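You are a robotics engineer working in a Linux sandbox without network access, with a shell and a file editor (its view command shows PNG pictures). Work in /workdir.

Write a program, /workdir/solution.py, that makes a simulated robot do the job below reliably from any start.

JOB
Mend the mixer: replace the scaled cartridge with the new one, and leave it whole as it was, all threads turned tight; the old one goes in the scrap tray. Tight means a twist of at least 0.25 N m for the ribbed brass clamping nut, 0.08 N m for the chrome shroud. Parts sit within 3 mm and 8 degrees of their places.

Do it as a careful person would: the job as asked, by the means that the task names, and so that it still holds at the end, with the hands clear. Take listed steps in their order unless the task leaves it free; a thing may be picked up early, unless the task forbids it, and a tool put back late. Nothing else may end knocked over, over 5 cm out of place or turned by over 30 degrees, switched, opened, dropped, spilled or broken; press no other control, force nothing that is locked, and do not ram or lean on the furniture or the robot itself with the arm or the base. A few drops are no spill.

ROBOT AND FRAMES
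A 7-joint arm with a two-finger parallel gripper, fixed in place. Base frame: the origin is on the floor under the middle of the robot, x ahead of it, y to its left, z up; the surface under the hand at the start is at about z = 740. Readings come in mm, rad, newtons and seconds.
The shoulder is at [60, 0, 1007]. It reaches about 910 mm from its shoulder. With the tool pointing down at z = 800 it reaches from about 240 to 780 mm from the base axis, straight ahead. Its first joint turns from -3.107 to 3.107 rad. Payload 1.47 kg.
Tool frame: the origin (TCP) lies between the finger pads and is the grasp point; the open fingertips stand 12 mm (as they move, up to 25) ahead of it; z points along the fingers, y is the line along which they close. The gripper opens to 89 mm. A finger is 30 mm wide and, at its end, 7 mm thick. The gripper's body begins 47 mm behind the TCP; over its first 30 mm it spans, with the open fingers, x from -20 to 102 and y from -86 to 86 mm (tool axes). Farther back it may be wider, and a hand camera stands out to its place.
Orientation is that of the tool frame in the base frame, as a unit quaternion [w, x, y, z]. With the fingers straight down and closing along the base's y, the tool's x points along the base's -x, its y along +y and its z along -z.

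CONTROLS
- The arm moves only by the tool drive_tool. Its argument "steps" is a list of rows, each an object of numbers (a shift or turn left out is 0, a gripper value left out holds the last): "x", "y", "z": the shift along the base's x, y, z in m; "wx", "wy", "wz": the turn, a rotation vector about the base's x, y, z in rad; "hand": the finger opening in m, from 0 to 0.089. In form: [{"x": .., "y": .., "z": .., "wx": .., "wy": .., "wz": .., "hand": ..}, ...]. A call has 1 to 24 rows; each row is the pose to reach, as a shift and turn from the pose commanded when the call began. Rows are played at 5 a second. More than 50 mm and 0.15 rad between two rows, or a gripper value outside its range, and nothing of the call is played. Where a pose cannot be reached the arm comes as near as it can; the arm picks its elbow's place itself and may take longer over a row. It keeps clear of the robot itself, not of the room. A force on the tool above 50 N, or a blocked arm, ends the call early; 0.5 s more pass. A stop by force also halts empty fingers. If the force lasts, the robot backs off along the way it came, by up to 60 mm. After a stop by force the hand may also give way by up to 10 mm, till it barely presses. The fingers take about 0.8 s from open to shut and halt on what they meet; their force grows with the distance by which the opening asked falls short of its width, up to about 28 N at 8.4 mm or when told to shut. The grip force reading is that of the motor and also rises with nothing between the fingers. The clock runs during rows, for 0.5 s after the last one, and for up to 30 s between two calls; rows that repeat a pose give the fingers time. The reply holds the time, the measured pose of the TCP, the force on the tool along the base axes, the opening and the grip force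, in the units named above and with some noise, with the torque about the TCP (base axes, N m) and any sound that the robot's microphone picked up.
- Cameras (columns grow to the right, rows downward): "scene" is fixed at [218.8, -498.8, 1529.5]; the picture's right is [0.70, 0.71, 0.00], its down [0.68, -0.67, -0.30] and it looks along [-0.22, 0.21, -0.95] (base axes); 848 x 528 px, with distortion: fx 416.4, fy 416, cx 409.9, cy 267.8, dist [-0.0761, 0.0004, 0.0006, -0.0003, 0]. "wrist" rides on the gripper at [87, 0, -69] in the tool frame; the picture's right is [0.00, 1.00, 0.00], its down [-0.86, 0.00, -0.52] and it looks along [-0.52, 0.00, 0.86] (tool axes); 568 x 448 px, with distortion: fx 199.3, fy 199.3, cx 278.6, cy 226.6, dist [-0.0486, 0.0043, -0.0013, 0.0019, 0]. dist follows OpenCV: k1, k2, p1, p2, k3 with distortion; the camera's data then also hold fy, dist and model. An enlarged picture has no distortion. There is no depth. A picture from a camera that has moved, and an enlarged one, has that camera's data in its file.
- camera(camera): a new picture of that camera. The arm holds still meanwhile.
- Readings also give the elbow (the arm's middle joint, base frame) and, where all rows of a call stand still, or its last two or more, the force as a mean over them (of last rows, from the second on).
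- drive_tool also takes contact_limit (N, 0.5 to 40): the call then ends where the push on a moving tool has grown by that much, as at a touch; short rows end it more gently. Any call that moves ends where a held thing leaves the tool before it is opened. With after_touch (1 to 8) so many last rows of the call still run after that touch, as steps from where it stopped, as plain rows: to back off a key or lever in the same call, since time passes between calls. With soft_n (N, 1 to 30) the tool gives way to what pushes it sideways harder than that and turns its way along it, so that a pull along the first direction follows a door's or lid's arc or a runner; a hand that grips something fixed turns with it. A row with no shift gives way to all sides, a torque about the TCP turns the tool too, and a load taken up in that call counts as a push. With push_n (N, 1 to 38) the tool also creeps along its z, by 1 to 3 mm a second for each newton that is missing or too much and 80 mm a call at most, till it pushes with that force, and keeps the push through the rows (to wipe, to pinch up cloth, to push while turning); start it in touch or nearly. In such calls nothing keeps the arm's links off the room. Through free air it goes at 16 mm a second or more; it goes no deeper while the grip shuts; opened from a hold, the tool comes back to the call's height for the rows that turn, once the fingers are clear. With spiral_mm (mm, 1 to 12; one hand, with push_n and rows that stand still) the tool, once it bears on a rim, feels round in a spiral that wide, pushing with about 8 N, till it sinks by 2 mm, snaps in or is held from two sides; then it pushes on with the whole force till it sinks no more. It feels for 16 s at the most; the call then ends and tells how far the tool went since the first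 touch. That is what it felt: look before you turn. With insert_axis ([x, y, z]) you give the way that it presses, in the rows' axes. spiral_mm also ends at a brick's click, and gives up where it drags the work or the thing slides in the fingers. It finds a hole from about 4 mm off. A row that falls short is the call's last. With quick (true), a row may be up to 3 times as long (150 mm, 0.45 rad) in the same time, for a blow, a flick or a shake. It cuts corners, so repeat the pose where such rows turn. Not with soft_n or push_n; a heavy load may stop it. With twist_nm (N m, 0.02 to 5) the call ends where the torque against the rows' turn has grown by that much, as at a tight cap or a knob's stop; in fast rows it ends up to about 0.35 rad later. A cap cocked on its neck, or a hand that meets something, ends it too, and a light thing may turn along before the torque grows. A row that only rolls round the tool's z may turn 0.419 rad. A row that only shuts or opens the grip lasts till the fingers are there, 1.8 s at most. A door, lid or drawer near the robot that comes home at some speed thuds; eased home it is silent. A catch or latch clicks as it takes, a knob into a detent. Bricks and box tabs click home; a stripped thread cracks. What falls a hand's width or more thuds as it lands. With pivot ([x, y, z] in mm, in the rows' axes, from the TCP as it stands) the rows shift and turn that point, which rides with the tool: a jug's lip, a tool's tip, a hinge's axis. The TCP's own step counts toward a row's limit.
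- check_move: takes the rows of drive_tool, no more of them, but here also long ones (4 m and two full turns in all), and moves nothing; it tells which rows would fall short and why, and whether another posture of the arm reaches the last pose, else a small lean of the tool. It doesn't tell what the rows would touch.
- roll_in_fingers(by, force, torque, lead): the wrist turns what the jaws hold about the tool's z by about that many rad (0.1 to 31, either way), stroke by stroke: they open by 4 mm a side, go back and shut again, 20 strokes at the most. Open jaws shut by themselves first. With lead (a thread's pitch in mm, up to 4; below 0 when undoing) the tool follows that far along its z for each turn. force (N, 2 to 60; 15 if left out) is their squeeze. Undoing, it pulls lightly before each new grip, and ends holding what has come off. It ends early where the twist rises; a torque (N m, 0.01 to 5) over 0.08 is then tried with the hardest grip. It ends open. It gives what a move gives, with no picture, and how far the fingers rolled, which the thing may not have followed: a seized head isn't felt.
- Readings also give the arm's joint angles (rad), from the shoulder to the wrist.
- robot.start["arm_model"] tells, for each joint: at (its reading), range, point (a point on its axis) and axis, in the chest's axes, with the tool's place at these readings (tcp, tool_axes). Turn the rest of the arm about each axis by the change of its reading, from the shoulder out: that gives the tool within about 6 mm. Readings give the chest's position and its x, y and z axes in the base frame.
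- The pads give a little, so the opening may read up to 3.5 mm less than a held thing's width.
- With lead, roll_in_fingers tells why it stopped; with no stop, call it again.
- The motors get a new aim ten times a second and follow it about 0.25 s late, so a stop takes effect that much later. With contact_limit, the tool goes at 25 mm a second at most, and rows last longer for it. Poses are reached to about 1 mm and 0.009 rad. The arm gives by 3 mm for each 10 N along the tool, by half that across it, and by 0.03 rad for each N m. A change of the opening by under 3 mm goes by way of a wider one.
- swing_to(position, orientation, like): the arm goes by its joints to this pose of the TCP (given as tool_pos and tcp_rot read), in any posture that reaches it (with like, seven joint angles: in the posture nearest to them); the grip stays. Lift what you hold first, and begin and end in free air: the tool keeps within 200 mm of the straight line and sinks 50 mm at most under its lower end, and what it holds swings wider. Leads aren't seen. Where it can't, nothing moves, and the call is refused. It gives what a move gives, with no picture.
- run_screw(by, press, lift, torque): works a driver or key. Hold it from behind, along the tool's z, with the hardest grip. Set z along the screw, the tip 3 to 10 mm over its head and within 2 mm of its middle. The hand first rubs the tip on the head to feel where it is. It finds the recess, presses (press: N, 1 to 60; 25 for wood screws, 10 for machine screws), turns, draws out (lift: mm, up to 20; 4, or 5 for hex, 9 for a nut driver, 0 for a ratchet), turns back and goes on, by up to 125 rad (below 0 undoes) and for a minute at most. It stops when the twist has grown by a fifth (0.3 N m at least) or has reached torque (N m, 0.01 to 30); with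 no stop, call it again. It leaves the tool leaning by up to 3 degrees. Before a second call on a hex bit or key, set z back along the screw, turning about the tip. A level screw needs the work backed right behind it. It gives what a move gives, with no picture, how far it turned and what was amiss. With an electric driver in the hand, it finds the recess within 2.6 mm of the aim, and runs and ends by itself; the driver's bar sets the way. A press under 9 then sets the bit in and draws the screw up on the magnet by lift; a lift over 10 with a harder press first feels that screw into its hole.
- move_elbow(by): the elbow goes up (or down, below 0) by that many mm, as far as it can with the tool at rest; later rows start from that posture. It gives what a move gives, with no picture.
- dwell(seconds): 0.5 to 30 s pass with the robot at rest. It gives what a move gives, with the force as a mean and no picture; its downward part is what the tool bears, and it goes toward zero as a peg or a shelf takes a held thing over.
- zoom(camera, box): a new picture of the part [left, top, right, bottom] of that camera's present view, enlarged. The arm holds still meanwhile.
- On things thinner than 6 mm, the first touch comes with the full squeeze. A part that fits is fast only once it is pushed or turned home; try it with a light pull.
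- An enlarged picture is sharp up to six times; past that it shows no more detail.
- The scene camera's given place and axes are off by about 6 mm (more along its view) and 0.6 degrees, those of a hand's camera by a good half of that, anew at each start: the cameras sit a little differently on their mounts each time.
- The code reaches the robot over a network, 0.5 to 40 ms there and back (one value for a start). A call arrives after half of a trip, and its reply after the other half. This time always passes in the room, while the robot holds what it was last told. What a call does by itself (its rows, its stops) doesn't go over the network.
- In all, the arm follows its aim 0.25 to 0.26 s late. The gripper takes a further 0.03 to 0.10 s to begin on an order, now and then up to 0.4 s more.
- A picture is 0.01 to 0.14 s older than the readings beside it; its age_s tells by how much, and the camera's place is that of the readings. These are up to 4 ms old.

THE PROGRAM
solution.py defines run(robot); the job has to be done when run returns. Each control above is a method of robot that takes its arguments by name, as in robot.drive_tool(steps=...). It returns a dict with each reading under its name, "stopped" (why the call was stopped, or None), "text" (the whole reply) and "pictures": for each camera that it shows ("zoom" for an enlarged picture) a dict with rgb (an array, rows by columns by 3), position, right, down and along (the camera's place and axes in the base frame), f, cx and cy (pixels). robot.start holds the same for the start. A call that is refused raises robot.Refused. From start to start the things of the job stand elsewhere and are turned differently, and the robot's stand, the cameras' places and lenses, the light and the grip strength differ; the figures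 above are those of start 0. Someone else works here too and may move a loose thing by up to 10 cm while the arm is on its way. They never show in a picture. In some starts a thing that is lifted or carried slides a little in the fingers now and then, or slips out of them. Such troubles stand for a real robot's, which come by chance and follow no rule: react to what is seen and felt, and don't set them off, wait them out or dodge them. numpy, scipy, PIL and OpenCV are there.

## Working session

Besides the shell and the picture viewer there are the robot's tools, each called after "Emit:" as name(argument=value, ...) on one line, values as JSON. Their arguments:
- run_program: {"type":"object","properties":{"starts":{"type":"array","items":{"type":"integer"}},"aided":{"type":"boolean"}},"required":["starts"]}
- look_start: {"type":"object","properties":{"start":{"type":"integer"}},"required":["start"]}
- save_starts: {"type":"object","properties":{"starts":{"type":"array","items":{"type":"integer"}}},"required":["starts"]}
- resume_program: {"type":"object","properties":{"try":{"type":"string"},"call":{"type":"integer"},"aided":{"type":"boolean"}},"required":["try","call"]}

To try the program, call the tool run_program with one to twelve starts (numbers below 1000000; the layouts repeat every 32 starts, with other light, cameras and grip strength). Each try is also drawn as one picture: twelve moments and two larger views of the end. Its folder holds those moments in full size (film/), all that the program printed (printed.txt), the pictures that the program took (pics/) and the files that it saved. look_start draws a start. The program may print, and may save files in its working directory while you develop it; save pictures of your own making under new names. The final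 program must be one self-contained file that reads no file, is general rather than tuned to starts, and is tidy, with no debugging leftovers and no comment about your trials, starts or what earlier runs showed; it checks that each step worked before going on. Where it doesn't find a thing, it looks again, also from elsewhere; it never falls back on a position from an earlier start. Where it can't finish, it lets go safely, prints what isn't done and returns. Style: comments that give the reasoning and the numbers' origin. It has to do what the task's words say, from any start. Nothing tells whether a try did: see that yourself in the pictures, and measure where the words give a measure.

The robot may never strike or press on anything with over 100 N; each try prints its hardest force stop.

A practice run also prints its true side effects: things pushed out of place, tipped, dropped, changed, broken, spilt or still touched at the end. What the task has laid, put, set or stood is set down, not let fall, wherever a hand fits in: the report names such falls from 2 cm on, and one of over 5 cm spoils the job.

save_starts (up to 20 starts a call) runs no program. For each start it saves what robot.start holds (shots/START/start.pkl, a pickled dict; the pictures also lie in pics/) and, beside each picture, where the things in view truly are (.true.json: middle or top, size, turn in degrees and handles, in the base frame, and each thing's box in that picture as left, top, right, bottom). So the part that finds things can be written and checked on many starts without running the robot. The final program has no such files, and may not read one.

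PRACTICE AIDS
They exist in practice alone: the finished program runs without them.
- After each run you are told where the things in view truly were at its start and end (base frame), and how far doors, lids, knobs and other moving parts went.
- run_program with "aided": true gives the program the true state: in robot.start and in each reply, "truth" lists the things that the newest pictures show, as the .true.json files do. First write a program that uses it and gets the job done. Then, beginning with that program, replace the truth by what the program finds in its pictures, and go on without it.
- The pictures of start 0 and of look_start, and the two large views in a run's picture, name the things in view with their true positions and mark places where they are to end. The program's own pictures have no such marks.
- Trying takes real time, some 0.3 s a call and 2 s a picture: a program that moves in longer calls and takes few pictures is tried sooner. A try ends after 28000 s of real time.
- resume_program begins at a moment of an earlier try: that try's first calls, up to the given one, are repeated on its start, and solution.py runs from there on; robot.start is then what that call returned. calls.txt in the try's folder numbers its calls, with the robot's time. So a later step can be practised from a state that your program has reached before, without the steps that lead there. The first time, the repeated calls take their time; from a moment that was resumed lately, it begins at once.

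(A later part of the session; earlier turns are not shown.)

```bash
cd /workdir && ls && wc -l src/*.py dev/*.py
```

```text
__pycache__
aid1.py
aidlib.py
build.sh
data
dev
devlib.py
dv.py
ed.py
exp.py
keep.sh
lay.py
lay2.py
lg.sh
mont.py
o8.txt
pics
pl.py
reach.py
runs
shots
show.sh
solution.py
src
start0
survey.py
t1.py
t10.py
t11.py
t12.py
t13.py
t14.py
t15.py
t16.py
t17.py
t18.py
t19.py
t2.py
t20.py
t21.py
t3.py
t4.py
t5.py
t6.py
t7.py
t8.py
t9.py
tq.py
v
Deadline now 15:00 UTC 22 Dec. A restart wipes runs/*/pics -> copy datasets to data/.
Rivets fitted: (63,33) z 746.55, residual 0.06mm, but plate pose differs 1-2mm/0.3deg from truth at random per start (cause not known yet).
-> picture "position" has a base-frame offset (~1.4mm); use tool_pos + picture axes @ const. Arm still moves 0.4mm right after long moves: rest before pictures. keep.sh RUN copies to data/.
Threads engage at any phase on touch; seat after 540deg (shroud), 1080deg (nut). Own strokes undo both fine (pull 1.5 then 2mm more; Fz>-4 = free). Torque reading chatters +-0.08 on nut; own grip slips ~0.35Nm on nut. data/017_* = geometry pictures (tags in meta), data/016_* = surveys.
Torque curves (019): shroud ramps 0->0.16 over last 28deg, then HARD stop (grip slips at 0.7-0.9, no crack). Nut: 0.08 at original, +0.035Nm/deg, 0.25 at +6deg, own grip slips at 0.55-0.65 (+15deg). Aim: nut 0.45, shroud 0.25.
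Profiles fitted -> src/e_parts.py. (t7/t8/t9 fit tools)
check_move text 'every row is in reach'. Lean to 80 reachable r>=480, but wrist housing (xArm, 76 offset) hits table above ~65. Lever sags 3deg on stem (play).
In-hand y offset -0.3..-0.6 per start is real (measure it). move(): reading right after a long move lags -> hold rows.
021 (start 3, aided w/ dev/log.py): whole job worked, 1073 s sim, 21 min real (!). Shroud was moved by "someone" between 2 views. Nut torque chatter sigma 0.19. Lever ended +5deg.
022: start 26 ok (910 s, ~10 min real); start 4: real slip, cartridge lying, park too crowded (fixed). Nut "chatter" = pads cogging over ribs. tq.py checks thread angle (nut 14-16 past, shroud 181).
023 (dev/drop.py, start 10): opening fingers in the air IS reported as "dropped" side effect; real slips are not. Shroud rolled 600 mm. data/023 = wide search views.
   97 src/a_base.py
  223 src/b_view.py
  183 src/c_shape.py
  163 src/d_arm.py
  162 src/e_parts.py
  318 src/f_find.py
  397 src/g_job.py
   19 dev/drop.py
   16 dev/e_chk.py
   89 dev/e_geom.py
   17 dev/e_survey.py
   91 dev/e_tq.py
   70 dev/log.py
   16 dev/rec.py
 1861 total
```

```bash
cd /workdir && cat src/a_base.py src/b_view.py
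```

```text
import math

import cv2
import numpy as np
from scipy import ndimage, optimize
from scipy.spatial import cKDTree
from scipy.spatial.transform import Rotation

# Lengths are in mm, angles in rad, places in the base frame.
SHOULDER = np.array([60.0, 0.0])
TABLE = 740.0
UP = np.array([0.0, 0.0, 1.0])
STILL = np.zeros(3)


class Trouble(Exception):
    """A step did not work out."""


class Lost(Trouble):
    """A thing is nowhere to be seen, so there is no use in trying again."""


def wrap(angle, period=2 * math.pi):
    return (angle + period / 2) % period - period / 2


def unit(angle):
    return np.array([math.cos(angle), math.sin(angle)])


def bearing(vector):
    return math.atan2(vector[1], vector[0])


def at(xy, z):
    return np.array([xy[0], xy[1], z], float)


def length(vector):
    return float(np.linalg.norm(vector))


def turned(rotvec):
    return Rotation.from_rotvec(rotvec).as_matrix()


def rotvec_of(matrix):
    return Rotation.from_matrix(matrix).as_rotvec()


class Pose:
    """A frame: its origin and, as columns, its axes."""

    def __init__(self, origin, axes=np.eye(3)):
        self.origin, self.axes = np.array(origin, float), axes

    @classmethod
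    def upright(cls, xy, z, yaw=0.0):
        return cls(at(xy, z), turned(UP * yaw))

    def __matmul__(self, other):
        return Pose(self.place(other.origin), self.axes @ other.axes)

    def inverse(self):
        return Pose(-self.origin @ self.axes, self.axes.T)

    def place(self, points):
        return points @ self.axes.T + self.origin

    def local(self, points):
        return (points - self.origin) @ self.axes

    def moved(self, shift, turn=STILL):
        """Shifted, and turned about its own origin, along the outer axes."""
        return Pose(self.origin + shift, turned(turn) @ self.axes)

    def lifted(self, by):
        return self.moved(UP * by)

    @property
    def xy(self):
        return self.origin[:2]

    @property
    def z(self):
        return self.origin[2]

    @property
    def yaw(self):
        return bearing(self.axes[:, 0])

    @property
    def tilt(self):
        return math.acos(min(1.0, abs(self.axes[2, 2])))


# ---------------------------------------------------------------- pictures

def tips_ahead(opening):
    """How far the fingertips stand ahead of the TCP (measured by touching the table)."""
    return float(np.interp(opening, [0, 10, 25, 35, 45, 55, 70, 89], [24.4, 25.3, 25.1, 24.8, 23.6, 22.1, 19, 12.6]))


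def camera_frame(picture):
    """Axes: to the picture's right, down, and along the view."""
    return Pose(picture["position"], np.array([picture[k] for k in ("right", "down", "along")], float).T)


class Camera:
    """The lens of a picture at a given frame."""

    def __init__(self, picture, frame, mount):
        self.height, self.width = picture["rgb"].shape[:2]
        self.focal = np.array([picture["f"], picture.get("fy", picture["f"])])
        self.centre = np.array([picture["cx"], picture["cy"]])
        self.dist = np.array(picture.get("dist", np.zeros(5)), float)
        self.given = frame
        self.remount(mount)

    def remount(self, mount):
        """Corrects the given frame by three shifts and a rotation vector, in its own axes."""
        self.frame = self.given @ Pose(mount[:3], turned(mount[3:]))

    def project(self, points):
        """Pixels of points; far outside the picture for what the lens cannot show."""
        local = self.frame.local(points)
        depth = np.maximum(local[..., 2], 1e-3)
        x, y = local[..., 0] / depth, local[..., 1] / depth
        r2 = x * x + y * y
        k1, k2, p1, p2 = self.dist[:4]
        gain = 1 + k1 * r2 + k2 * r2 * r2
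        pixels = np.stack([x * gain + 2 * p1 * x * y + p2 * (r2 + 2 * x * x),
                           y * gain + p1 * (r2 + 2 * y * y) + 2 * p2 * x * y], -1)
        # The distortion polynomial is no use beyond about 62 degrees off the axis.
        return np.where((r2 < 3.5)[..., None], pixels * self.focal + self.centre, -1e4)

    def pixel_size(self, points):
        return self.frame.local(points)[..., 2] / self.focal[0]


class View(Camera):
    """A picture; for the hand camera with the tool's pose and opening when it was taken."""

    def __init__(self, picture, frame, mount=np.zeros(6), tool=None, opening=0.0):
        super().__init__(picture, frame, mount)
        self.tool, self.opening = tool, opening
        # In logarithms a step in colour has the same size in light and in shade.
        self.log = np.log(picture["rgb"].astype(np.float32) + 12)
        self._slopes = {}

    @staticmethod
    def sample(image, pixels):
        """Interpolated values of a three-channel image of this view."""
        if not pixels.size:
            return np.zeros((*pixels.shape[:-1], 3))
        rows = pixels.reshape(-1, pixels.shape[-2], 2).astype(np.float32)
        values = cv2.remap(image, rows, None, cv2.INTER_LINEAR, borderMode=cv2.BORDER_REPLICATE)
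        return values.reshape(*pixels.shape[:-1], 3)

    def slopes(self, blur):
        """Colour gradients along columns and rows, scaled so that an edge reads as its step."""
        if blur not in self._slopes:
            soft = cv2.GaussianBlur(self.log, (0, 0), blur) * np.float32(math.sqrt(2 * math.pi * (blur ** 2 + 1)))
            self._slopes[blur] = np.gradient(soft, axis=1), np.gradient(soft, axis=0)
        return self._slopes[blur]

    def shows(self, points):
        """Which points are in the picture and not behind the gripper."""
        pixels = self.project(points)
        seen = ((pixels >= 2) & (pixels <= [self.width - 3, self.height - 3])).all(-1)
        if self.tool is None:
            return seen
        eye = self.tool.local(self.frame.origin)
        rays = self.tool.local(points) - eye
        # The fingers fill the slab 16 to each side of the closing line and widen towards the palm.
        # A ray that misses them where it first passes a pad's face within that slab misses them altogether.
        enters, leaves = ((x - eye[0]) / np.minimum(rays[..., 0], -1e-6) for x in (16, -16))
        share = np.clip((self.opening / 2 - 0.5) / np.maximum(np.abs(rays[..., 1]), 1e-6), enters, leaves)
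        beside = share * np.abs(rays[..., 1]) - self.opening / 2
        behind = tips_ahead(self.opening) + 1.5 - eye[2] - share * rays[..., 2]
        finger = (share < 1) & (behind > 0) & (beside > -0.6) & (beside < 14 + behind)
        palm = (enters < 1) & (eye[2] + enters * rays[..., 2] < -42)
        return seen & ~finger & ~palm


class Map:
    """A view laid flat on a level plane, with its colours taken relative to the grey table top."""

    def __init__(self, view, middle, half, cell, z, grey=None):
        ticks = np.arange(-half, half + cell / 2, cell)
        self.cell, self.z, self.eye = cell, z, view.frame.origin
        self.xy = np.stack(np.meshgrid(ticks, ticks), -1) + middle
        points = np.dstack([self.xy, np.full(self.xy.shape[:2], z)])
        self.seen = view.shows(points)
        log = view.sample(view.log, view.project(points))
        if grey is None:
            # The table covers most of every map, so the median is its colour.
            grey = np.median(log[self.seen], axis=0) if self.seen.any() else np.zeros(3)
        self.grey = grey
        self.colour = (log - grey) * self.seen[..., None]
        red, green, blue = np.moveaxis(self.colour, -1, 0)
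        self.light = (red + green + blue) / 3
        self.blueness = blue - red
        self.steel = (blue - red > 0.16) & (blue - red < 0.75) & (blue - green > 0.04) & (green - red > 0.04)
        self.blue = (blue - red > 0.8) & (blue - green > 0.3)
        self.red = (red - green > 0.4) & (green - blue < 0.25)
        self.brass = (green - blue > 0.3) & (red - green > 0.0)
        self.white = (self.light > 0.45) & (np.ptp(self.colour, axis=-1) < 0.25)
        self.bare = self.seen & (np.abs(self.light) < 0.45) & (np.ptp(self.colour, axis=-1) < 0.13)

    @property
    def uneven(self):
        """Chrome has the table's own colour, but sharp edges, which the table and soft shadows have not."""
        size = np.ones((3, 3), np.uint8)
        step = (cv2.dilate(self.colour, size) - cv2.erode(self.colour, size)).max(-1)
        return (cv2.erode(self.seen.astype(np.uint8), size) > 0) & (step > 0.3)

    def behind(self, points):
        """The cells that a convex thing with these corners hides."""
        drop = np.maximum(self.eye[2] - points[:, 2:], 20)
        cast = self.eye[:2] + (points[:, :2] - self.eye[:2]) * (self.eye[2] - self.z) / drop
        outline = cv2.convexHull(np.round((cast - self.xy[0, 0]) / self.cell).astype(np.int32))
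        return cv2.fillConvexPoly(np.zeros(self.seen.shape, np.uint8), outline, 1) > 0

    def grown(self, mask, by):
        return ndimage.distance_transform_edt(~mask) * self.cell <= by if mask.any() else mask

    def blobs(self, mask, least):
        """The places of each patch of a mask that covers `least` mm^2 or more, largest first."""
        labels, count = ndimage.label(mask)
        sizes = np.bincount(labels.ravel(), minlength=count + 1)[1:] * self.cell ** 2
        return [self.xy[labels == k + 1] for k in np.argsort(-sizes) if sizes[k] >= least]


def rectangles(flat, inside, outside, half, angles=np.arange(0, math.pi, math.pi / 36), rim_to=math.inf):
    """(score, pose), best first, of rectangles on a map that are filled with `inside` and have no
    `outside` on a rim round them. The rim counts only up to `rim_to` along their y axis."""
    n = int((length(half) + 25) / flat.cell)
    cells = np.stack(np.meshgrid(*[np.arange(-n, n + 1) * flat.cell] * 2), -1)

    def share(image, zone):
        return cv2.filter2D(image.astype(np.float32), -1, zone / np.float32(zone.sum()), borderType=cv2.BORDER_CONSTANT)

    scores = []
    for angle in angles:
        along, across = cells @ unit(angle), cells @ unit(angle + math.pi / 2)
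        beyond = np.maximum(np.abs(along) - half[0], np.abs(across) - half[1])
        scores.append(share(inside, beyond < 0) - share(outside, (beyond > 0) & (beyond < 22) & (across < rim_to)))
    best, which = np.max(scores, axis=0), np.argmax(scores, axis=0)
    peaks = np.argwhere((best == ndimage.maximum_filter(best, n)) & (best > 0.12))
    return sorted(((float(best[i, j]), Pose.upright(flat.xy[i, j], TABLE, angles[which[i, j]])) for i, j in peaks),
                  key=lambda found: -found[0])


def agreed(maps, masks):
    """For each cell, the share of the maps that see it in which it is marked."""
    return sum(mask & flat.seen for flat, mask in zip(maps, masks)) / np.maximum(sum(flat.seen for flat in maps), 1)


# The mixer's steel-blue plate is 150 x 90, centred on the axis, with a rivet of 8.5 near each corner.
PLATE = np.array([75.0, 45.0])
RIVETS = np.array([[63.0, 33.0], [63.0, -33.0], [-63.0, 33.0], [-63.0, -33.0]])
RIVET_Z = 746.5


def plates(flat):
    """Poses, best first, of steel-blue rectangles within reach that have bare table round them."""
    # The mixer hides a part of the plate and of the table, so what is neither counts for little.
    other = 1.5 * flat.steel + 0.6 * (flat.seen & ~flat.bare & ~flat.steel)
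    return [pose for _, pose in rectangles(flat, flat.steel, other, PLATE) if 300 < length(pose.xy - SHOULDER) < 800]


def rivet_places(pose):
    """The rivets of a plate at pose (x, y, direction)."""
    xy = pose[:2] + RIVETS @ np.array([unit(pose[2]), unit(pose[2] + math.pi / 2)])
    return np.column_stack([xy, np.full(4, RIVET_Z)])


def find_rivet(view, guess, within):
    """The pixel of the grey disc on steel blue near a guessed place, or None."""
    flat = Map(view, guess[:2], within + 9, 0.25, RIVET_Z, grey=np.zeros(3))
    radius = np.hypot(*np.meshgrid(*[np.arange(-32, 33) * flat.cell] * 2))
    disc, rim = np.clip(4.5 - radius, 0, 0.5), np.clip(1.9 - np.abs(radius - 6.1), 0, 0.5)
    disc, rim = (disc / disc.sum()).astype(np.float32), (rim / rim.sum()).astype(np.float32)
    blueness = flat.blueness.astype(np.float32)
    around = cv2.filter2D(blueness, -1, rim)
    spread = np.sqrt(np.maximum(cv2.filter2D(blueness ** 2, -1, rim) - around ** 2, 0))
    contrast = around - cv2.filter2D(blueness, -1, disc)
    # An uneven surround means the plate's edge or the chrome body, not a rivet.
    score = contrast - 2 * spread
    whole = cv2.filter2D(flat.seen.astype(np.float32), -1, rim) > 0.99
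    score[~whole | (np.linalg.norm(flat.xy - guess[:2], axis=-1) > within)] = -1
    i, j = np.unravel_index(np.argmax(score), score.shape)
    if score[i, j] < 0.1:
        return None
    near = np.s_[i - 4:i + 5, j - 4:j + 5]
    weight = np.maximum(contrast[near] - 0.9 * contrast[near].max(), 0)
    return view.project(at(np.tensordot(weight, flat.xy[near], 2) / weight.sum(), RIVET_Z))


def fit_plate(sightings, pose):
    """The plate's pose and the hand camera's mount error from (view, rivet number, pixel).
    Seen from several sides, an error of the mount turns with the hand while the plate stays."""
    def misses(p):
        rivets = rivet_places(p[:3])
        for view, _, _ in sightings:
            view.remount(p[3:])
        return np.array([(view.project(rivets[k]) - pixel) * view.pixel_size(rivets[k])
                         for view, k, pixel in sightings])

    def residuals(p):
        # Rivets are measured to about 0.1 mm; the mount is off by about 3 mm and 0.006 rad.
        return np.concatenate([misses(p).ravel() / 0.1, p[3:6] / 3, p[6:] / 0.006])

    fit = optimize.least_squares(residuals, np.concatenate([pose, np.zeros(6)]), loss="soft_l1", f_scale=2,
                                 x_scale=[1, 1, 0.01, 1, 1, 1, 0.005, 0.005, 0.005])
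    return fit.x[:3], fit.x[3:], np.linalg.norm(misses(fit.x), axis=1)
```

```bash
cd /workdir && cat src/c_shape.py src/d_arm.py
```

```text
# ---------------------------------------------------------------- fitting shapes to edges

class Shape:
    """A body of revolution, given by the (radius, height) corners of its cross-section, with
    boxes (two opposite corners each) and open chains of straight edges. Its origin is its foot."""

    SPACING = 1.5
    GRAIN = 0.25

    def __init__(self, section, boxes=(), chains=()):
        self.section = np.array(section, float)
        self.boxes = np.array(boxes, float).reshape(-1, 2, 3)
        self.radius, self.height = self.section.max(0)
        pieces = [self.circle(r, z) for r, z in self.section if r > 0]
        for box in self.boxes:
            corners = box[np.indices((2, 2, 2)).reshape(3, -1).T, np.arange(3)]
            pieces += [self.line(a, b) for a in corners for b in corners if np.sum(b > a) == 1 and np.all(b >= a)]
        for chain in chains:
            pieces += [self.line(a, b) for a, b in zip(np.array(chain, float), np.array(chain[1:], float))]
        self.fixed = np.vstack(pieces)
        self.middle = UP * self.fixed[:, 2].max() / 2
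        self.size = np.linalg.norm(self.fixed[:, :3] - self.middle, axis=1).max()
        # A loose cloud over its surface serves to keep other things off it.
        walls = [self.circle(*(a + share * (b - a))) for a, b in zip(self.section, self.section[1:])
                 if b[1] - a[1] > 12 for share in np.arange(10, b[1] - a[1], 10) / (b[1] - a[1])]
        self.cloud = np.vstack([self.fixed[::4]] + [wall[::6] for wall in walls])[:, :3]
        # The solid is shaved by a grain so that it does not hide its own edges.
        solid = np.zeros((int(self.height / self.GRAIN) + 8, int(self.radius / self.GRAIN) + 8), np.uint8)
        cv2.fillPoly(solid, [np.round(self.section / self.GRAIN + [0, 3]).astype(np.int32)], 1)
        self.solid = cv2.erode(solid, np.ones((3, 3), np.uint8))

    def circle(self, radius, z):
        angles = np.linspace(0, 2 * math.pi, int(2 * math.pi * radius / self.SPACING), endpoint=False)
        c, s = np.cos(angles), np.sin(angles)
        return np.column_stack([radius * c, radius * s, z + 0 * c, -s, c, 0 * c])

    def line(self, a, b):
        count = max(1, int(length(b - a) / self.SPACING))
        along = (np.arange(count)[:, None] + 0.5) / count
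        return np.hstack([a + along * (b - a), np.tile((b - a) / length(b - a), (count, 1))])

    def holds(self, points):
        row = np.clip(np.round(points[..., 2] / self.GRAIN + 3), 0, self.solid.shape[0] - 1).astype(int)
        column = np.minimum(np.hypot(points[..., 0], points[..., 1]) / self.GRAIN, self.solid.shape[1] - 1).astype(int)
        inside = self.solid[row, column] > 0
        for low, high in self.boxes:
            inside |= ((points > low + 0.4) & (points < high - 0.4)).all(-1)
        return inside

    def edges(self, view, pose, others=()):
        """Points and directions, in the shape's frame, of the edges that a view shows of it.
        `others` are (shape, pose) of things that may stand in front."""
        eye = pose.local(view.frame.origin)
        pieces = [self.fixed]
        for (r, z), (next_r, next_z) in zip(self.section, self.section[1:]):
            # Rising stretches of the section are outer walls: their outline depends on the viewpoint.
            if next_z - z > 3 and 0 < r < length(eye[:2]):
                for side in (1, -1):
                    out = unit(bearing(eye) + side * math.acos(r / length(eye[:2])))
                    pieces.append(self.line(at(r * out, z), at(next_r * out, next_z)))
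        points, directions = np.hsplit(np.vstack(pieces), 2)
        rays = (eye - points) / np.linalg.norm(eye - points, axis=1, keepdims=True)
        way = points + np.concatenate([np.arange(1, 10, 0.7), np.arange(10, 80, 1.4)])[:, None, None] * rays
        hidden = self.holds(way)
        for shape, place in others:
            hidden |= shape.holds(place.local(pose.place(way)))
        seen = ~hidden.any(0) & view.shows(pose.place(points))
        return points[seen], directions[seen]


def normals_of(view, pose, points, directions):
    along = view.project(pose.place(points + 0.1 * directions)) - view.project(pose.place(points))
    return along[:, ::-1] * [1, -1] / np.maximum(np.linalg.norm(along, axis=1, keepdims=True), 1e-9)


def edge_strength(view, pixels, normals, blur):
    """The step in colour across each normal, less the one along it, which is texture or grain."""
    du, dv = (view.sample(slope, pixels) for slope in view.slopes(blur))
    nu, nv = normals[..., :1], normals[..., 1:]
    return np.maximum(np.linalg.norm(du * nu + dv * nv, axis=-1) - np.linalg.norm(dv * nu - du * nv, axis=-1), 0)


def saturated(strength):
    """The table's own mottling stays under 0.05; from about 0.3 on an edge is beyond doubt."""
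    return strength ** 2 / (strength ** 2 + 0.12 ** 2)


def blur_for(view, pose, reach):
    """Pixels of blur that spread an edge over `reach` mm, in steps of half an octave."""
    pixels = max(1.0, reach / max(view.pixel_size(pose.origin), 1e-3))
    return 2 ** (round(2 * math.log2(min(pixels, 16))) / 2)


def support(shape, views, pose, shifts=STILL[None], reach=0.2, others=(), most=400):
    """For each shift of the pose, the share of the shape's edges that the views confirm."""
    total, count = np.zeros(len(shifts)), 0
    for view in views:
        points, directions = shape.edges(view, pose, others)
        thin = slice(None, None, len(points) // most + 1)
        normals = normals_of(view, pose, points[thin], directions[thin])
        pixels = view.project(pose.place(points[thin]) + shifts[:, None])
        total += saturated(edge_strength(view, pixels, normals, blur_for(view, pose, reach))).sum(1)
        count += len(normals)
    return total / max(count, 30)


def grid(reach, step):
    """Shifts that fill a box of these half sizes."""
    ticks = [np.arange(-(r // step), r // step + 1) * step for r in reach]
    return np.stack(np.meshgrid(*ticks), -1).reshape(-1, 3).astype(float)


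def search(shape, views, poses, shifts, step, others=()):
    """The best supported of the poses under all the shifts."""
    scores = np.array([support(shape, views, pose, shifts, step / 2, others, most=160) for pose in poses])
    which, shift = np.unravel_index(np.argmax(scores), scores.shape)
    return poses[which].moved(shifts[shift])


def match_edges(shape, view, pose, reach, others=()):
    """A sighting: for each edge point the strongest edge in the picture within `reach` mm across it."""
    points, directions = shape.edges(view, pose, others)
    normals = normals_of(view, pose, points, directions)
    pixels = view.project(pose.place(points))
    ticks = np.linspace(-1, 1, 21)
    span = max(reach / view.pixel_size(pose.origin), 2.0)
    strength = edge_strength(view, pixels + span * ticks[:, None, None] * normals, normals,
                             blur_for(view, pose, reach / 5))
    peak = (strength[1:-1] >= strength[:-2]) & (strength[1:-1] > strength[2:])
    best = 1 + np.argmax(peak * strength[1:-1] * np.exp(-2 * ticks[1:-1, None] ** 2), axis=0)
    before, top, after = (strength[best + k, np.arange(len(points))] for k in (-1, 0, 1))
    offset = span * (ticks[best] + 0.05 * np.clip((after - before) / np.maximum(2 * top - before - after, 1e-6), -1, 1))
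    return view, points, pixels + offset[:, None] * normals, normals, np.sqrt(saturated(top)) * peak.any(0)


def misses(sightings, pose):
    """How far, in mm, each sighted point lies off its edge, times its weight."""
    return np.concatenate([((view.project(pose.place(points)) - pixels) * normals).sum(1)
                           * view.pixel_size(pose.place(points)) * weights
                           for view, points, pixels, normals, weights in sightings])


def refine(shape, views, pose, slack, axes=np.eye(3), others=(), prior=None):
    """Pulls a pose onto the edges. `slack` says how far it may well lie from `prior`
    along and about `axes`; a freedom without slack is held."""
    prior = prior or pose
    slack = np.array(slack, float)
    free = slack > 0
    state = np.concatenate([(pose.origin - prior.origin) @ axes, rotvec_of(pose.axes @ prior.axes.T) @ axes])
    scaled = state[free] / slack[free]

    def posed(values):
        state[free] = values * slack[free]
        return prior.moved(axes @ state[:3], axes @ state[3:])

    for reach in (2.0, 1.2, 0.7, 0.5):
        sightings = [match_edges(shape, view, posed(scaled), reach, others) for view in views]

        def residuals(values):
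            # Neighbouring points err alike, so each counts as if it were good to 0.5 mm only.
            off = misses(sightings, posed(values))
            return np.concatenate([2 * off / np.sqrt(1 + (4 * off / reach) ** 2), values])

        scaled = optimize.least_squares(residuals, scaled, method="lm", max_nfev=12 * len(scaled) + 12).x
    return posed(scaled)


def best_fit(shape, views, guesses, reach, slack, axes=np.eye(3), others=()):
    """(support, pose) of the best of the guesses, each shifted by up to `reach` along `axes`."""
    step = max(1.0, max(reach) / 8)
    pose = search(shape, views, guesses, grid(reach, step) @ axes.T, step, others)
    if step > 1.5:
        pose = search(shape, views, [pose], grid(np.minimum(reach, step), 1) @ axes.T, 1, others)
    pose = refine(shape, views, pose, slack, axes, others)
    return support(shape, views, pose, others=others)[0], pose


def plainer(plain, free):
    """Of two fits the one with fewer freedoms, unless the other is clearly better:
    more freedoms always gain a few hundredths of support, and bring half a millimetre of noise."""
    return free if free[0] > plain[0] + 0.06 else plain


# ---------------------------------------------------------------- the arm

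def hand_at(xy, z, heading, pitch=0.0):
    """The tool with its fingers down and its camera side towards `heading`, then tipped
    about the closing line so that the camera side rises by `pitch`."""
    return Pose(at(xy, z), turned(UP * heading) @ np.diag([1.0, -1.0, -1.0]) @ turned([0, pitch, 0]))


def outward(xy):
    return bearing(xy - SHOULDER)


def roll_of(tool):
    """The angle of the last joint, which ends at 3.05 to either side."""
    return wrap(outward(tool.xy) - tool.yaw)


def wrist_of(tool):
    """By the arm's model the wrist lies 247 behind the TCP and 76 off the tool's axis, towards the robot."""
    out, ahead = at(unit(outward(tool.xy)), 0), tool.axes[:, 2]
    aside = out - (out @ ahead) * ahead
    return tool.origin - 247 * ahead - 76 * aside / length(aside)


def stretch(tool):
    """Above 0 the pose is too far: the straight arm holds the wrist 644 from the shoulder, and 7 are kept in hand."""
    return length(wrist_of(tool) - at(SHOULDER, 1007)) - 637


def reachable(tool):
    return stretch(tool) <= 0 and length(tool.xy - SHOULDER) > 240 and abs(roll_of(tool)) < 2.85


def within_reach(tool):
    """The pose, drawn in or pushed out as far as the arm needs it."""
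    out = at(unit(outward(tool.xy)), 0)
    tool = tool.moved(out * max(0.0, 270 - length(tool.xy - SHOULDER)))
    while stretch(tool) > 0 and length(tool.xy - SHOULDER) > 300:
        tool = tool.moved(-out * max(stretch(tool), 1.0))
    return tool


def way(start, goal, roll, step=45):
    """Poses a row apart from start to goal, on an arc round the shoulder that keeps away from the robot."""
    radii = length(start.xy - SHOULDER), length(goal.xy - SHOULDER)
    swing = wrap(outward(goal.xy) - outward(start.xy))
    turn = wrap(goal.yaw - start.yaw)
    # The last joint ends short of half a turn to either side: go the long way round if need be.
    if abs(roll + swing - turn) > math.pi and abs(turn) > 0.1:
        turn -= math.copysign(2 * math.pi, turn)
    tip = rotvec_of(turned(-UP * turn) @ goal.axes @ start.axes.T)
    if abs(turn) + length(tip) < 0.005:
        # Any turn lands anew with an error of this size, a mere shift does better.
        turn, tip = 0.0, STILL

    def pose(t):
        xy = SHOULDER + np.interp(t, [0, 1], radii) * unit(outward(start.xy) + t * swing)
        return Pose(at(xy, start.z + t * (goal.z - start.z)), turned(UP * turn * t) @ turned(tip * t) @ start.axes)

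    distance = math.hypot(radii[1] - radii[0], swing * max(radii), goal.z - start.z)
    # Eased at both ends, the middle rows are a quarter longer than the mean; a row may turn 0.15.
    count = max(1, math.ceil(1.25 * max(distance / step, (abs(turn) + length(tip)) / 0.14)))
    times = np.arange(count + 1) / count
    return [pose(t) for t in times - np.sin(2 * math.pi * times) / (8 * math.pi)]


class Arm:
    """The robot's calls in mm and poses, with the newest readings."""

    # The arm creeps on after a move; after two more rows its readings and pictures agree.
    LINGER = 2

    def __init__(self, robot):
        self.robot = robot
        self.mount = np.zeros(6)
        self.read(robot.start)
        self.lens = robot.start["pictures"]["wrist"]
        self.eye = self.tool.inverse() @ camera_frame(self.lens)

    def read(self, reply):
        w, x, y, z = reply["tcp_rot"]
        self.tool = Pose(reply["tool_pos"], Rotation.from_quat([x, y, z, w]).as_matrix())
        self.force = np.array(reply.get("mean force", reply["ft_force"]), float)
        self.twist = reply["ft_torque"][2]
        self.opening = reply["opening"]
        self.roll = reply["joint angles"][6]
        self.stopped = reply["stopped"] or ""

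    def play(self, rows, opening=None, **options):
        """Rows of (shift, turn), both counted from where the call begins."""
        steps = [dict(zip(("x", "y", "z", "wx", "wy", "wz"), map(float, (*(shift / 1000), *turn))))
                 for shift, turn in rows]
        if opening is not None:
            for step in steps:
                step["hand"] = float(np.clip(opening, 0, 89)) / 1000
        try:
            self.read(self.robot.drive_tool(steps=steps, **options))
        except self.robot.Refused as refusal:
            raise Trouble(f"a move was refused: {refusal}")
        if "held thing" in self.stopped:
            raise Trouble("the part slipped out of the fingers")

    def rest(self, rows=2, opening=None, **options):
        """Rows that stand still: they give the fingers time and the force as a mean."""
        self.play([(STILL, STILL)] * rows, opening, **options)

    def shift(self, by, step=40, **options):
        count = max(1, math.ceil(length(by) / step))
        self.play([(by * min(k / count, 1), STILL) for k in range(1, count + 1 + self.LINGER)], **options)

    def feel(self, by, newtons, step=5):
        """Goes at 25 mm/s or less; true if it touched something on the way."""
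        calls = math.ceil(length(by) / (22 * step))
        for _ in range(calls):
            self.shift(by / calls, step, contact_limit=newtons)
            if self.stopped:
                return True
        return False

    def move(self, goal, opening=None, step=45):
        path = way(self.tool, goal, self.roll, step)
        path += path[-1:] * self.LINGER
        for k in range(0, len(path) - 1, 24):
            base = path[k]
            self.play([(p.origin - base.origin, rotvec_of(p.axes @ base.axes.T)) for p in path[k + 1:k + 25]], opening)
            if self.stopped:
                raise Trouble(f"the arm was stopped: {self.stopped}")

    def settle(self, goal, within=0.8):
        """To a near pose. A move lands within about 0.7 mm and 0.009 rad; a few corrections halve that."""
        for _ in range(2):
            if length(rotvec_of(goal.axes @ self.tool.axes.T)) > 0.02 * within:
                self.move(goal)
        for _ in range(3):
            if length(goal.origin - self.tool.origin) > within:
                self.shift(goal.origin - self.tool.origin)
        if length(goal.origin - self.tool.origin) > 3:
            raise Trouble("the arm does not reach the place")

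    def view(self, picture):
        # A picture gives its axes more finely than the readings do, but its place has an
        # error of its own that does not turn with the hand: that is taken from the tool.
        axes = camera_frame(picture).axes
        frame = Pose(self.tool.origin + axes @ self.eye.axes.T @ self.eye.origin, axes)
        return View(picture, frame, self.mount, self.tool, self.opening)

    def look(self):
        return self.view(self.robot.camera(camera="wrist")["pictures"]["wrist"])

    def zoom(self, points):
        """An enlarged picture that holds the points; six times is the most that is sharp."""
        camera = Camera(self.lens, self.tool @ self.eye, self.mount)
        size = np.array([camera.width, camera.height])
        pixels = camera.project(points)
        pixels = np.clip(pixels[pixels[:, 0] > -1e3], 0, size)
        if not len(pixels):
            return self.look()
        half = size / 2 * np.clip(np.max(np.ptp(pixels, axis=0) / size), 1 / 6, 0.99)
        middle = np.clip((pixels.min(0) + pixels.max(0)) / 2, half, size - half)
        box = [int(v) for v in (*(middle - half), *(middle + half))]
        return self.view(self.robot.zoom(camera="wrist", box=box)["pictures"]["zoom"])
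```

```bash
cd /workdir && cat src/e_parts.py
```

```text
# ---------------------------------------------------------------- the things on the table

def mirrored(half):
    return half + [(x, -y, z) for x, y, z in half[::-1]]


# The shapes are measured from enlarged pictures of the parts. The mixer's frame has its origin on
# the table under the axis and x along the spout; lever and cartridge have x along handle and lug.
BODY = Shape([(0, 0), (27, 0), (27, 80), (0, 80)],
             chains=[mirrored([(28, 14, 69), (131, 16.2, 70.5), (137, 13.8, 70.5), (139.5, 8.2, 70.5)]),
                     mirrored([(-75, 0.1, 5), (-75, 45, 5), (75, 45, 5)])])
NECK = Shape([(18.3, 0), (19.75, 0), (19.75, 21.2), (18.3, 21.2)],
             chains=[[(19.2, y, 11), (19.2, y, 21.2), (17.7, y, 21.2), (17.7, y, 11)] for y in (-4.2, 4.2)])
CARTRIDGE = Shape([(0, 0), (17.5, 0), (17.5, 33.7), (11.9, 33.7), (11.8, 53.6), (0, 54)],
                  boxes=[[(-4.5, -4.5, 54), (4.5, 4.5, 70.5)], [(17, -3.75, 11), (20.4, 3.75, 22)]])
WASHER = Shape([(12.65, 0.3), (17, 0), (17.25, 5.4), (12.55, 5)])
NUT = Shape([(21, 0), (23.6, 0), (23.35, 32.8), (12.75, 33.1), (12.85, 29.3), (21, 29)])
RING = Shape([(12.6, 0.3), (17, 0), (16.95, 7), (12.7, 6.8)])
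SHROUD = Shape([(24, 0), (26.2, 0), (25.75, 50.3), (21.1, 54.1), (12.9, 54.2), (12.9, 51.5), (24, 49)])
LEVER = Shape([(0, 0), (21.8, 0), (20.4, 24.9), (0, 25)],
              chains=[mirrored([(18, 12.2, 24.7), (72.8, 9, 28.6), (77, 7.2, 29.1), (78.8, 3, 29.3)])])

STEM_TOP = 891.0
TRAY = np.array([65.0, 50.0])
TRAY_FLOOR, TRAY_RIM = 744.0, 775.0
TRAY_WALL = np.array([p + UP * 25 for p in grid([*TRAY, 10], 5) if np.any(np.abs(p[:2]) == TRAY)])
# The leaflet's stand covers 420 x 193 and rises to 265 at 60 degrees from its front edge, at -y.
BOARD = np.array([210.0, 96.5])
WEDGE = np.array([(x, y, z) for x in (-210, 210) for y, z in ((-96.5, 0), (96.5, 0), (56.5, 265))])


class Part:
    """A loose part. Its foot is at `seat` when it is in place and at `entry` just above its first
    close fit. Standing, it is held `width` wide with the fingertips `bite` above its foot; lying,
    with the fingers' middle at `waist`. `key` is the direction of its x axis from the spout's,
    where that matters, and `twist` what its thread is to be tightened to."""

    def __init__(self, name, shape, seat, entry, width, bite, waist=None, key=None, twist=0.0, colour=None):
        self.name, self.shape, self.seat, self.entry = name, shape, seat, entry
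        self.width, self.bite, self.waist = width, bite, waist
        self.key, self.twist, self.colour = key, twist, colour
        self.pose = None
        self.tightened = False

    @property
    def middle(self):
        return self.pose.place(self.shape.middle)

    @property
    def upright(self):
        return self.pose.axes[2, 2] > 0.7

    @property
    def lying(self):
        return abs(self.pose.axes[2, 2]) <= 0.7

    def rests(self, xy):
        """For each way it can come to rest on the table with its middle over xy, poses all round."""
        # (attitude, number of directions to try)
        ways = [(STILL, 1 if self.key is None else 60)]
        if self.shape is LEVER:
            # On its edge, the lever rolls by 9 degrees till the handle's tip lies on the table.
            on_edge = [rotvec_of(turned([0, 0.16, 0]) @ turned([side * math.pi / 2, 0, 0])) for side in (1, -1)]
            ways += [(attitude, 60) for attitude in ([math.pi, 0, 0], *on_edge)]
        elif self.waist is not None:
            ways.append(([0, -math.pi / 2, 0], 36))
            if self.shape is not CARTRIDGE:
                ways.append(([math.pi, 0, 0], 1))
        yaw = self.pose.yaw if self.pose else 0.0
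        for attitude, count in ways:
            tipped = Pose(STILL, turned(attitude))
            tipped = tipped.moved(-at(tipped.place(self.shape.middle), tipped.place(self.shape.cloud)[:, 2].min()))
            yield [Pose.upright(xy, TABLE, yaw + 2 * math.pi * k / count) @ tipped for k in range(count)]


def hand_boxes(opening):
    """(low corner, high corner) in the tool frame: the fingers' tips and roots, the body, the arm behind it."""
    tip, inner = tips_ahead(opening), opening / 2
    boxes = [[(-20, -86, -77), (102, 86, -47)], [(-50, -60, -250), (102, 60, -77)]]
    for front, thick in ((tip, 9), (tip - 15, 16), (tip - 32, 40)):
        boxes += [[(-15, inner, -47), (15, inner + thick, front)], [(-15, -inner - thick, -47), (15, -inner, front)]]
    return np.array(boxes, float)


class Bench:
    """What is known of the things on the table, and of the one in the hand."""

    def __init__(self):
        self.lever = Part("lever", LEVER, 875, 895, 43.4, 2, waist=2, key=0.0)
        # The job asks for 0.08 and 0.25 N m. The shroud meets a hard stop at 0.16, so 0.2 means
        # that it is home; the nut gains 0.035 a degree, and the pads slip on it from about 0.5.
        self.shroud = Part("shroud", SHROUD, 820.5, 866, 53.5, 18, waist=31, twist=0.2)
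        self.nut = Part("clamping nut", NUT, 830, 848, 46.8, 8, waist=21, twist=0.36, colour="brass")
        self.ring = Part("stop ring", RING, 863, 877, 33.2, 0.7, colour="red")
        self.washer = Part("slip washer", WASHER, 854, 877, 33.6, 0.7, colour="white")
        self.old = Part("scaled cartridge", CARTRIDGE, 820, 845, 24, 35.5, waist=40, key=math.pi / 2)
        self.new = Part("new cartridge", CARTRIDGE, 820, 845, 24, 35.5, waist=40, key=math.pi / 2, colour="blue")
        self.cover = [self.lever, self.shroud, self.ring, self.nut, self.washer]
        self.parts = self.cover + [self.old, self.new]
        self.mixer = self.tray = self.board = None
        # The part in the hand, its pose in the tool frame, and the opening that holds it.
        self.held, self.grip, self.held_width = None, None, 0.0

    def seat(self, part):
        return Pose.upright(self.mixer.xy, part.seat, self.mixer.yaw + (part.key or 0.0))

    @property
    def table(self):
        """The mixer's frame, or that turned by half, so that y points away from the robot.
        In it the table reaches 700 to either side, and from 340 to 380 to the front."""
        return self.mixer @ Pose.upright([0, 0], 0, math.pi * (self.mixer.local(at(SHOULDER, 0))[1] > 0))

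    def on_mixer(self, part):
        return part.pose is not None and length(part.middle[:2] - self.mixer.xy) < 15 and part.middle[2] > 815

    def in_tray(self, part):
        return bool(np.all(np.abs(self.tray.local(part.middle)[:2]) < TRAY - 12)) and part.middle[2] < TRAY_RIM + 15

    def things(self, but=None, near=None):
        """(shape, pose) of the mixer and of the parts that are neither `but` nor in the hand."""
        if self.mixer is None:
            return []
        parts = [p for p in self.parts if p.pose is not None and p is not but and p is not self.held]
        things = [(BODY, self.mixer), (NECK, self.seat(self.new))] + [(p.shape, p.pose) for p in parts]
        return [thing for thing in things if near is None or length(thing[1].xy - near) < 130]

    def has_room(self, part, pose):
        """False where the part would have the mixer or the tray's wall right inside it."""
        walls = [self.mixer.place(BODY.cloud)] + ([self.tray.place(TRAY_WALL)] if self.tray else [])
        points, shape = pose.local(np.vstack(walls)), part.shape
        return np.sum((np.hypot(points[:, 0], points[:, 1]) < shape.radius - 7)
                      & (points[:, 2] > 3) & (points[:, 2] < shape.height - 3)) < 3

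    def obstacles(self, but=None):
        """Points all over the things on the table."""
        clouds = [np.zeros((1, 3))] + [pose.place(shape.cloud) for shape, pose in self.things(but)]
        if self.tray is not None:
            clouds.append(self.tray.place(TRAY_WALL))
        if self.board is not None:
            # It is found to about 10 mm, so it is taken 15 larger all round.
            block = grid([*(BOARD + 15), 135], 15) + UP * 135
            slope = (block[:, 1] + BOARD[1] + 15) * math.tan(math.pi / 3) - block[:, 2]
            shell = (slope >= 0) & ((slope < 30) | (np.abs(block[:, 0]) > BOARD[0]))
            clouds.append(self.board.place(block[shell]))
        return np.vstack(clouds)

    def lowest(self, tool, opening):
        """The height of the lowest corner of the fingers or of what they hold."""
        tips = grid([1, 1, 0], 1) * [15, opening / 2 + 7, 0] + UP * tips_ahead(opening)
        points = tips if self.held is None else np.vstack([tips, self.grip.place(self.held.shape.cloud)])
        return tool.place(points)[:, 2].min()


def hand_gap(tool, opening, obstacles):
    """The least distance from hand and wrist to the obstacles; 100 stands for any more than that."""
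    near = tool.local(obstacles[np.linalg.norm(obstacles - tool.origin, axis=1) < 420])
    boxes = hand_boxes(opening)
    outside = np.maximum(np.maximum(boxes[:, 0] - near[:, None], near[:, None] - boxes[:, 1]), 0)
    wrist = np.linalg.norm(near - tool.local(wrist_of(tool)), axis=1) - 60
    return min(np.linalg.norm(outside, axis=-1).min(initial=100), wrist.min(initial=100))
```

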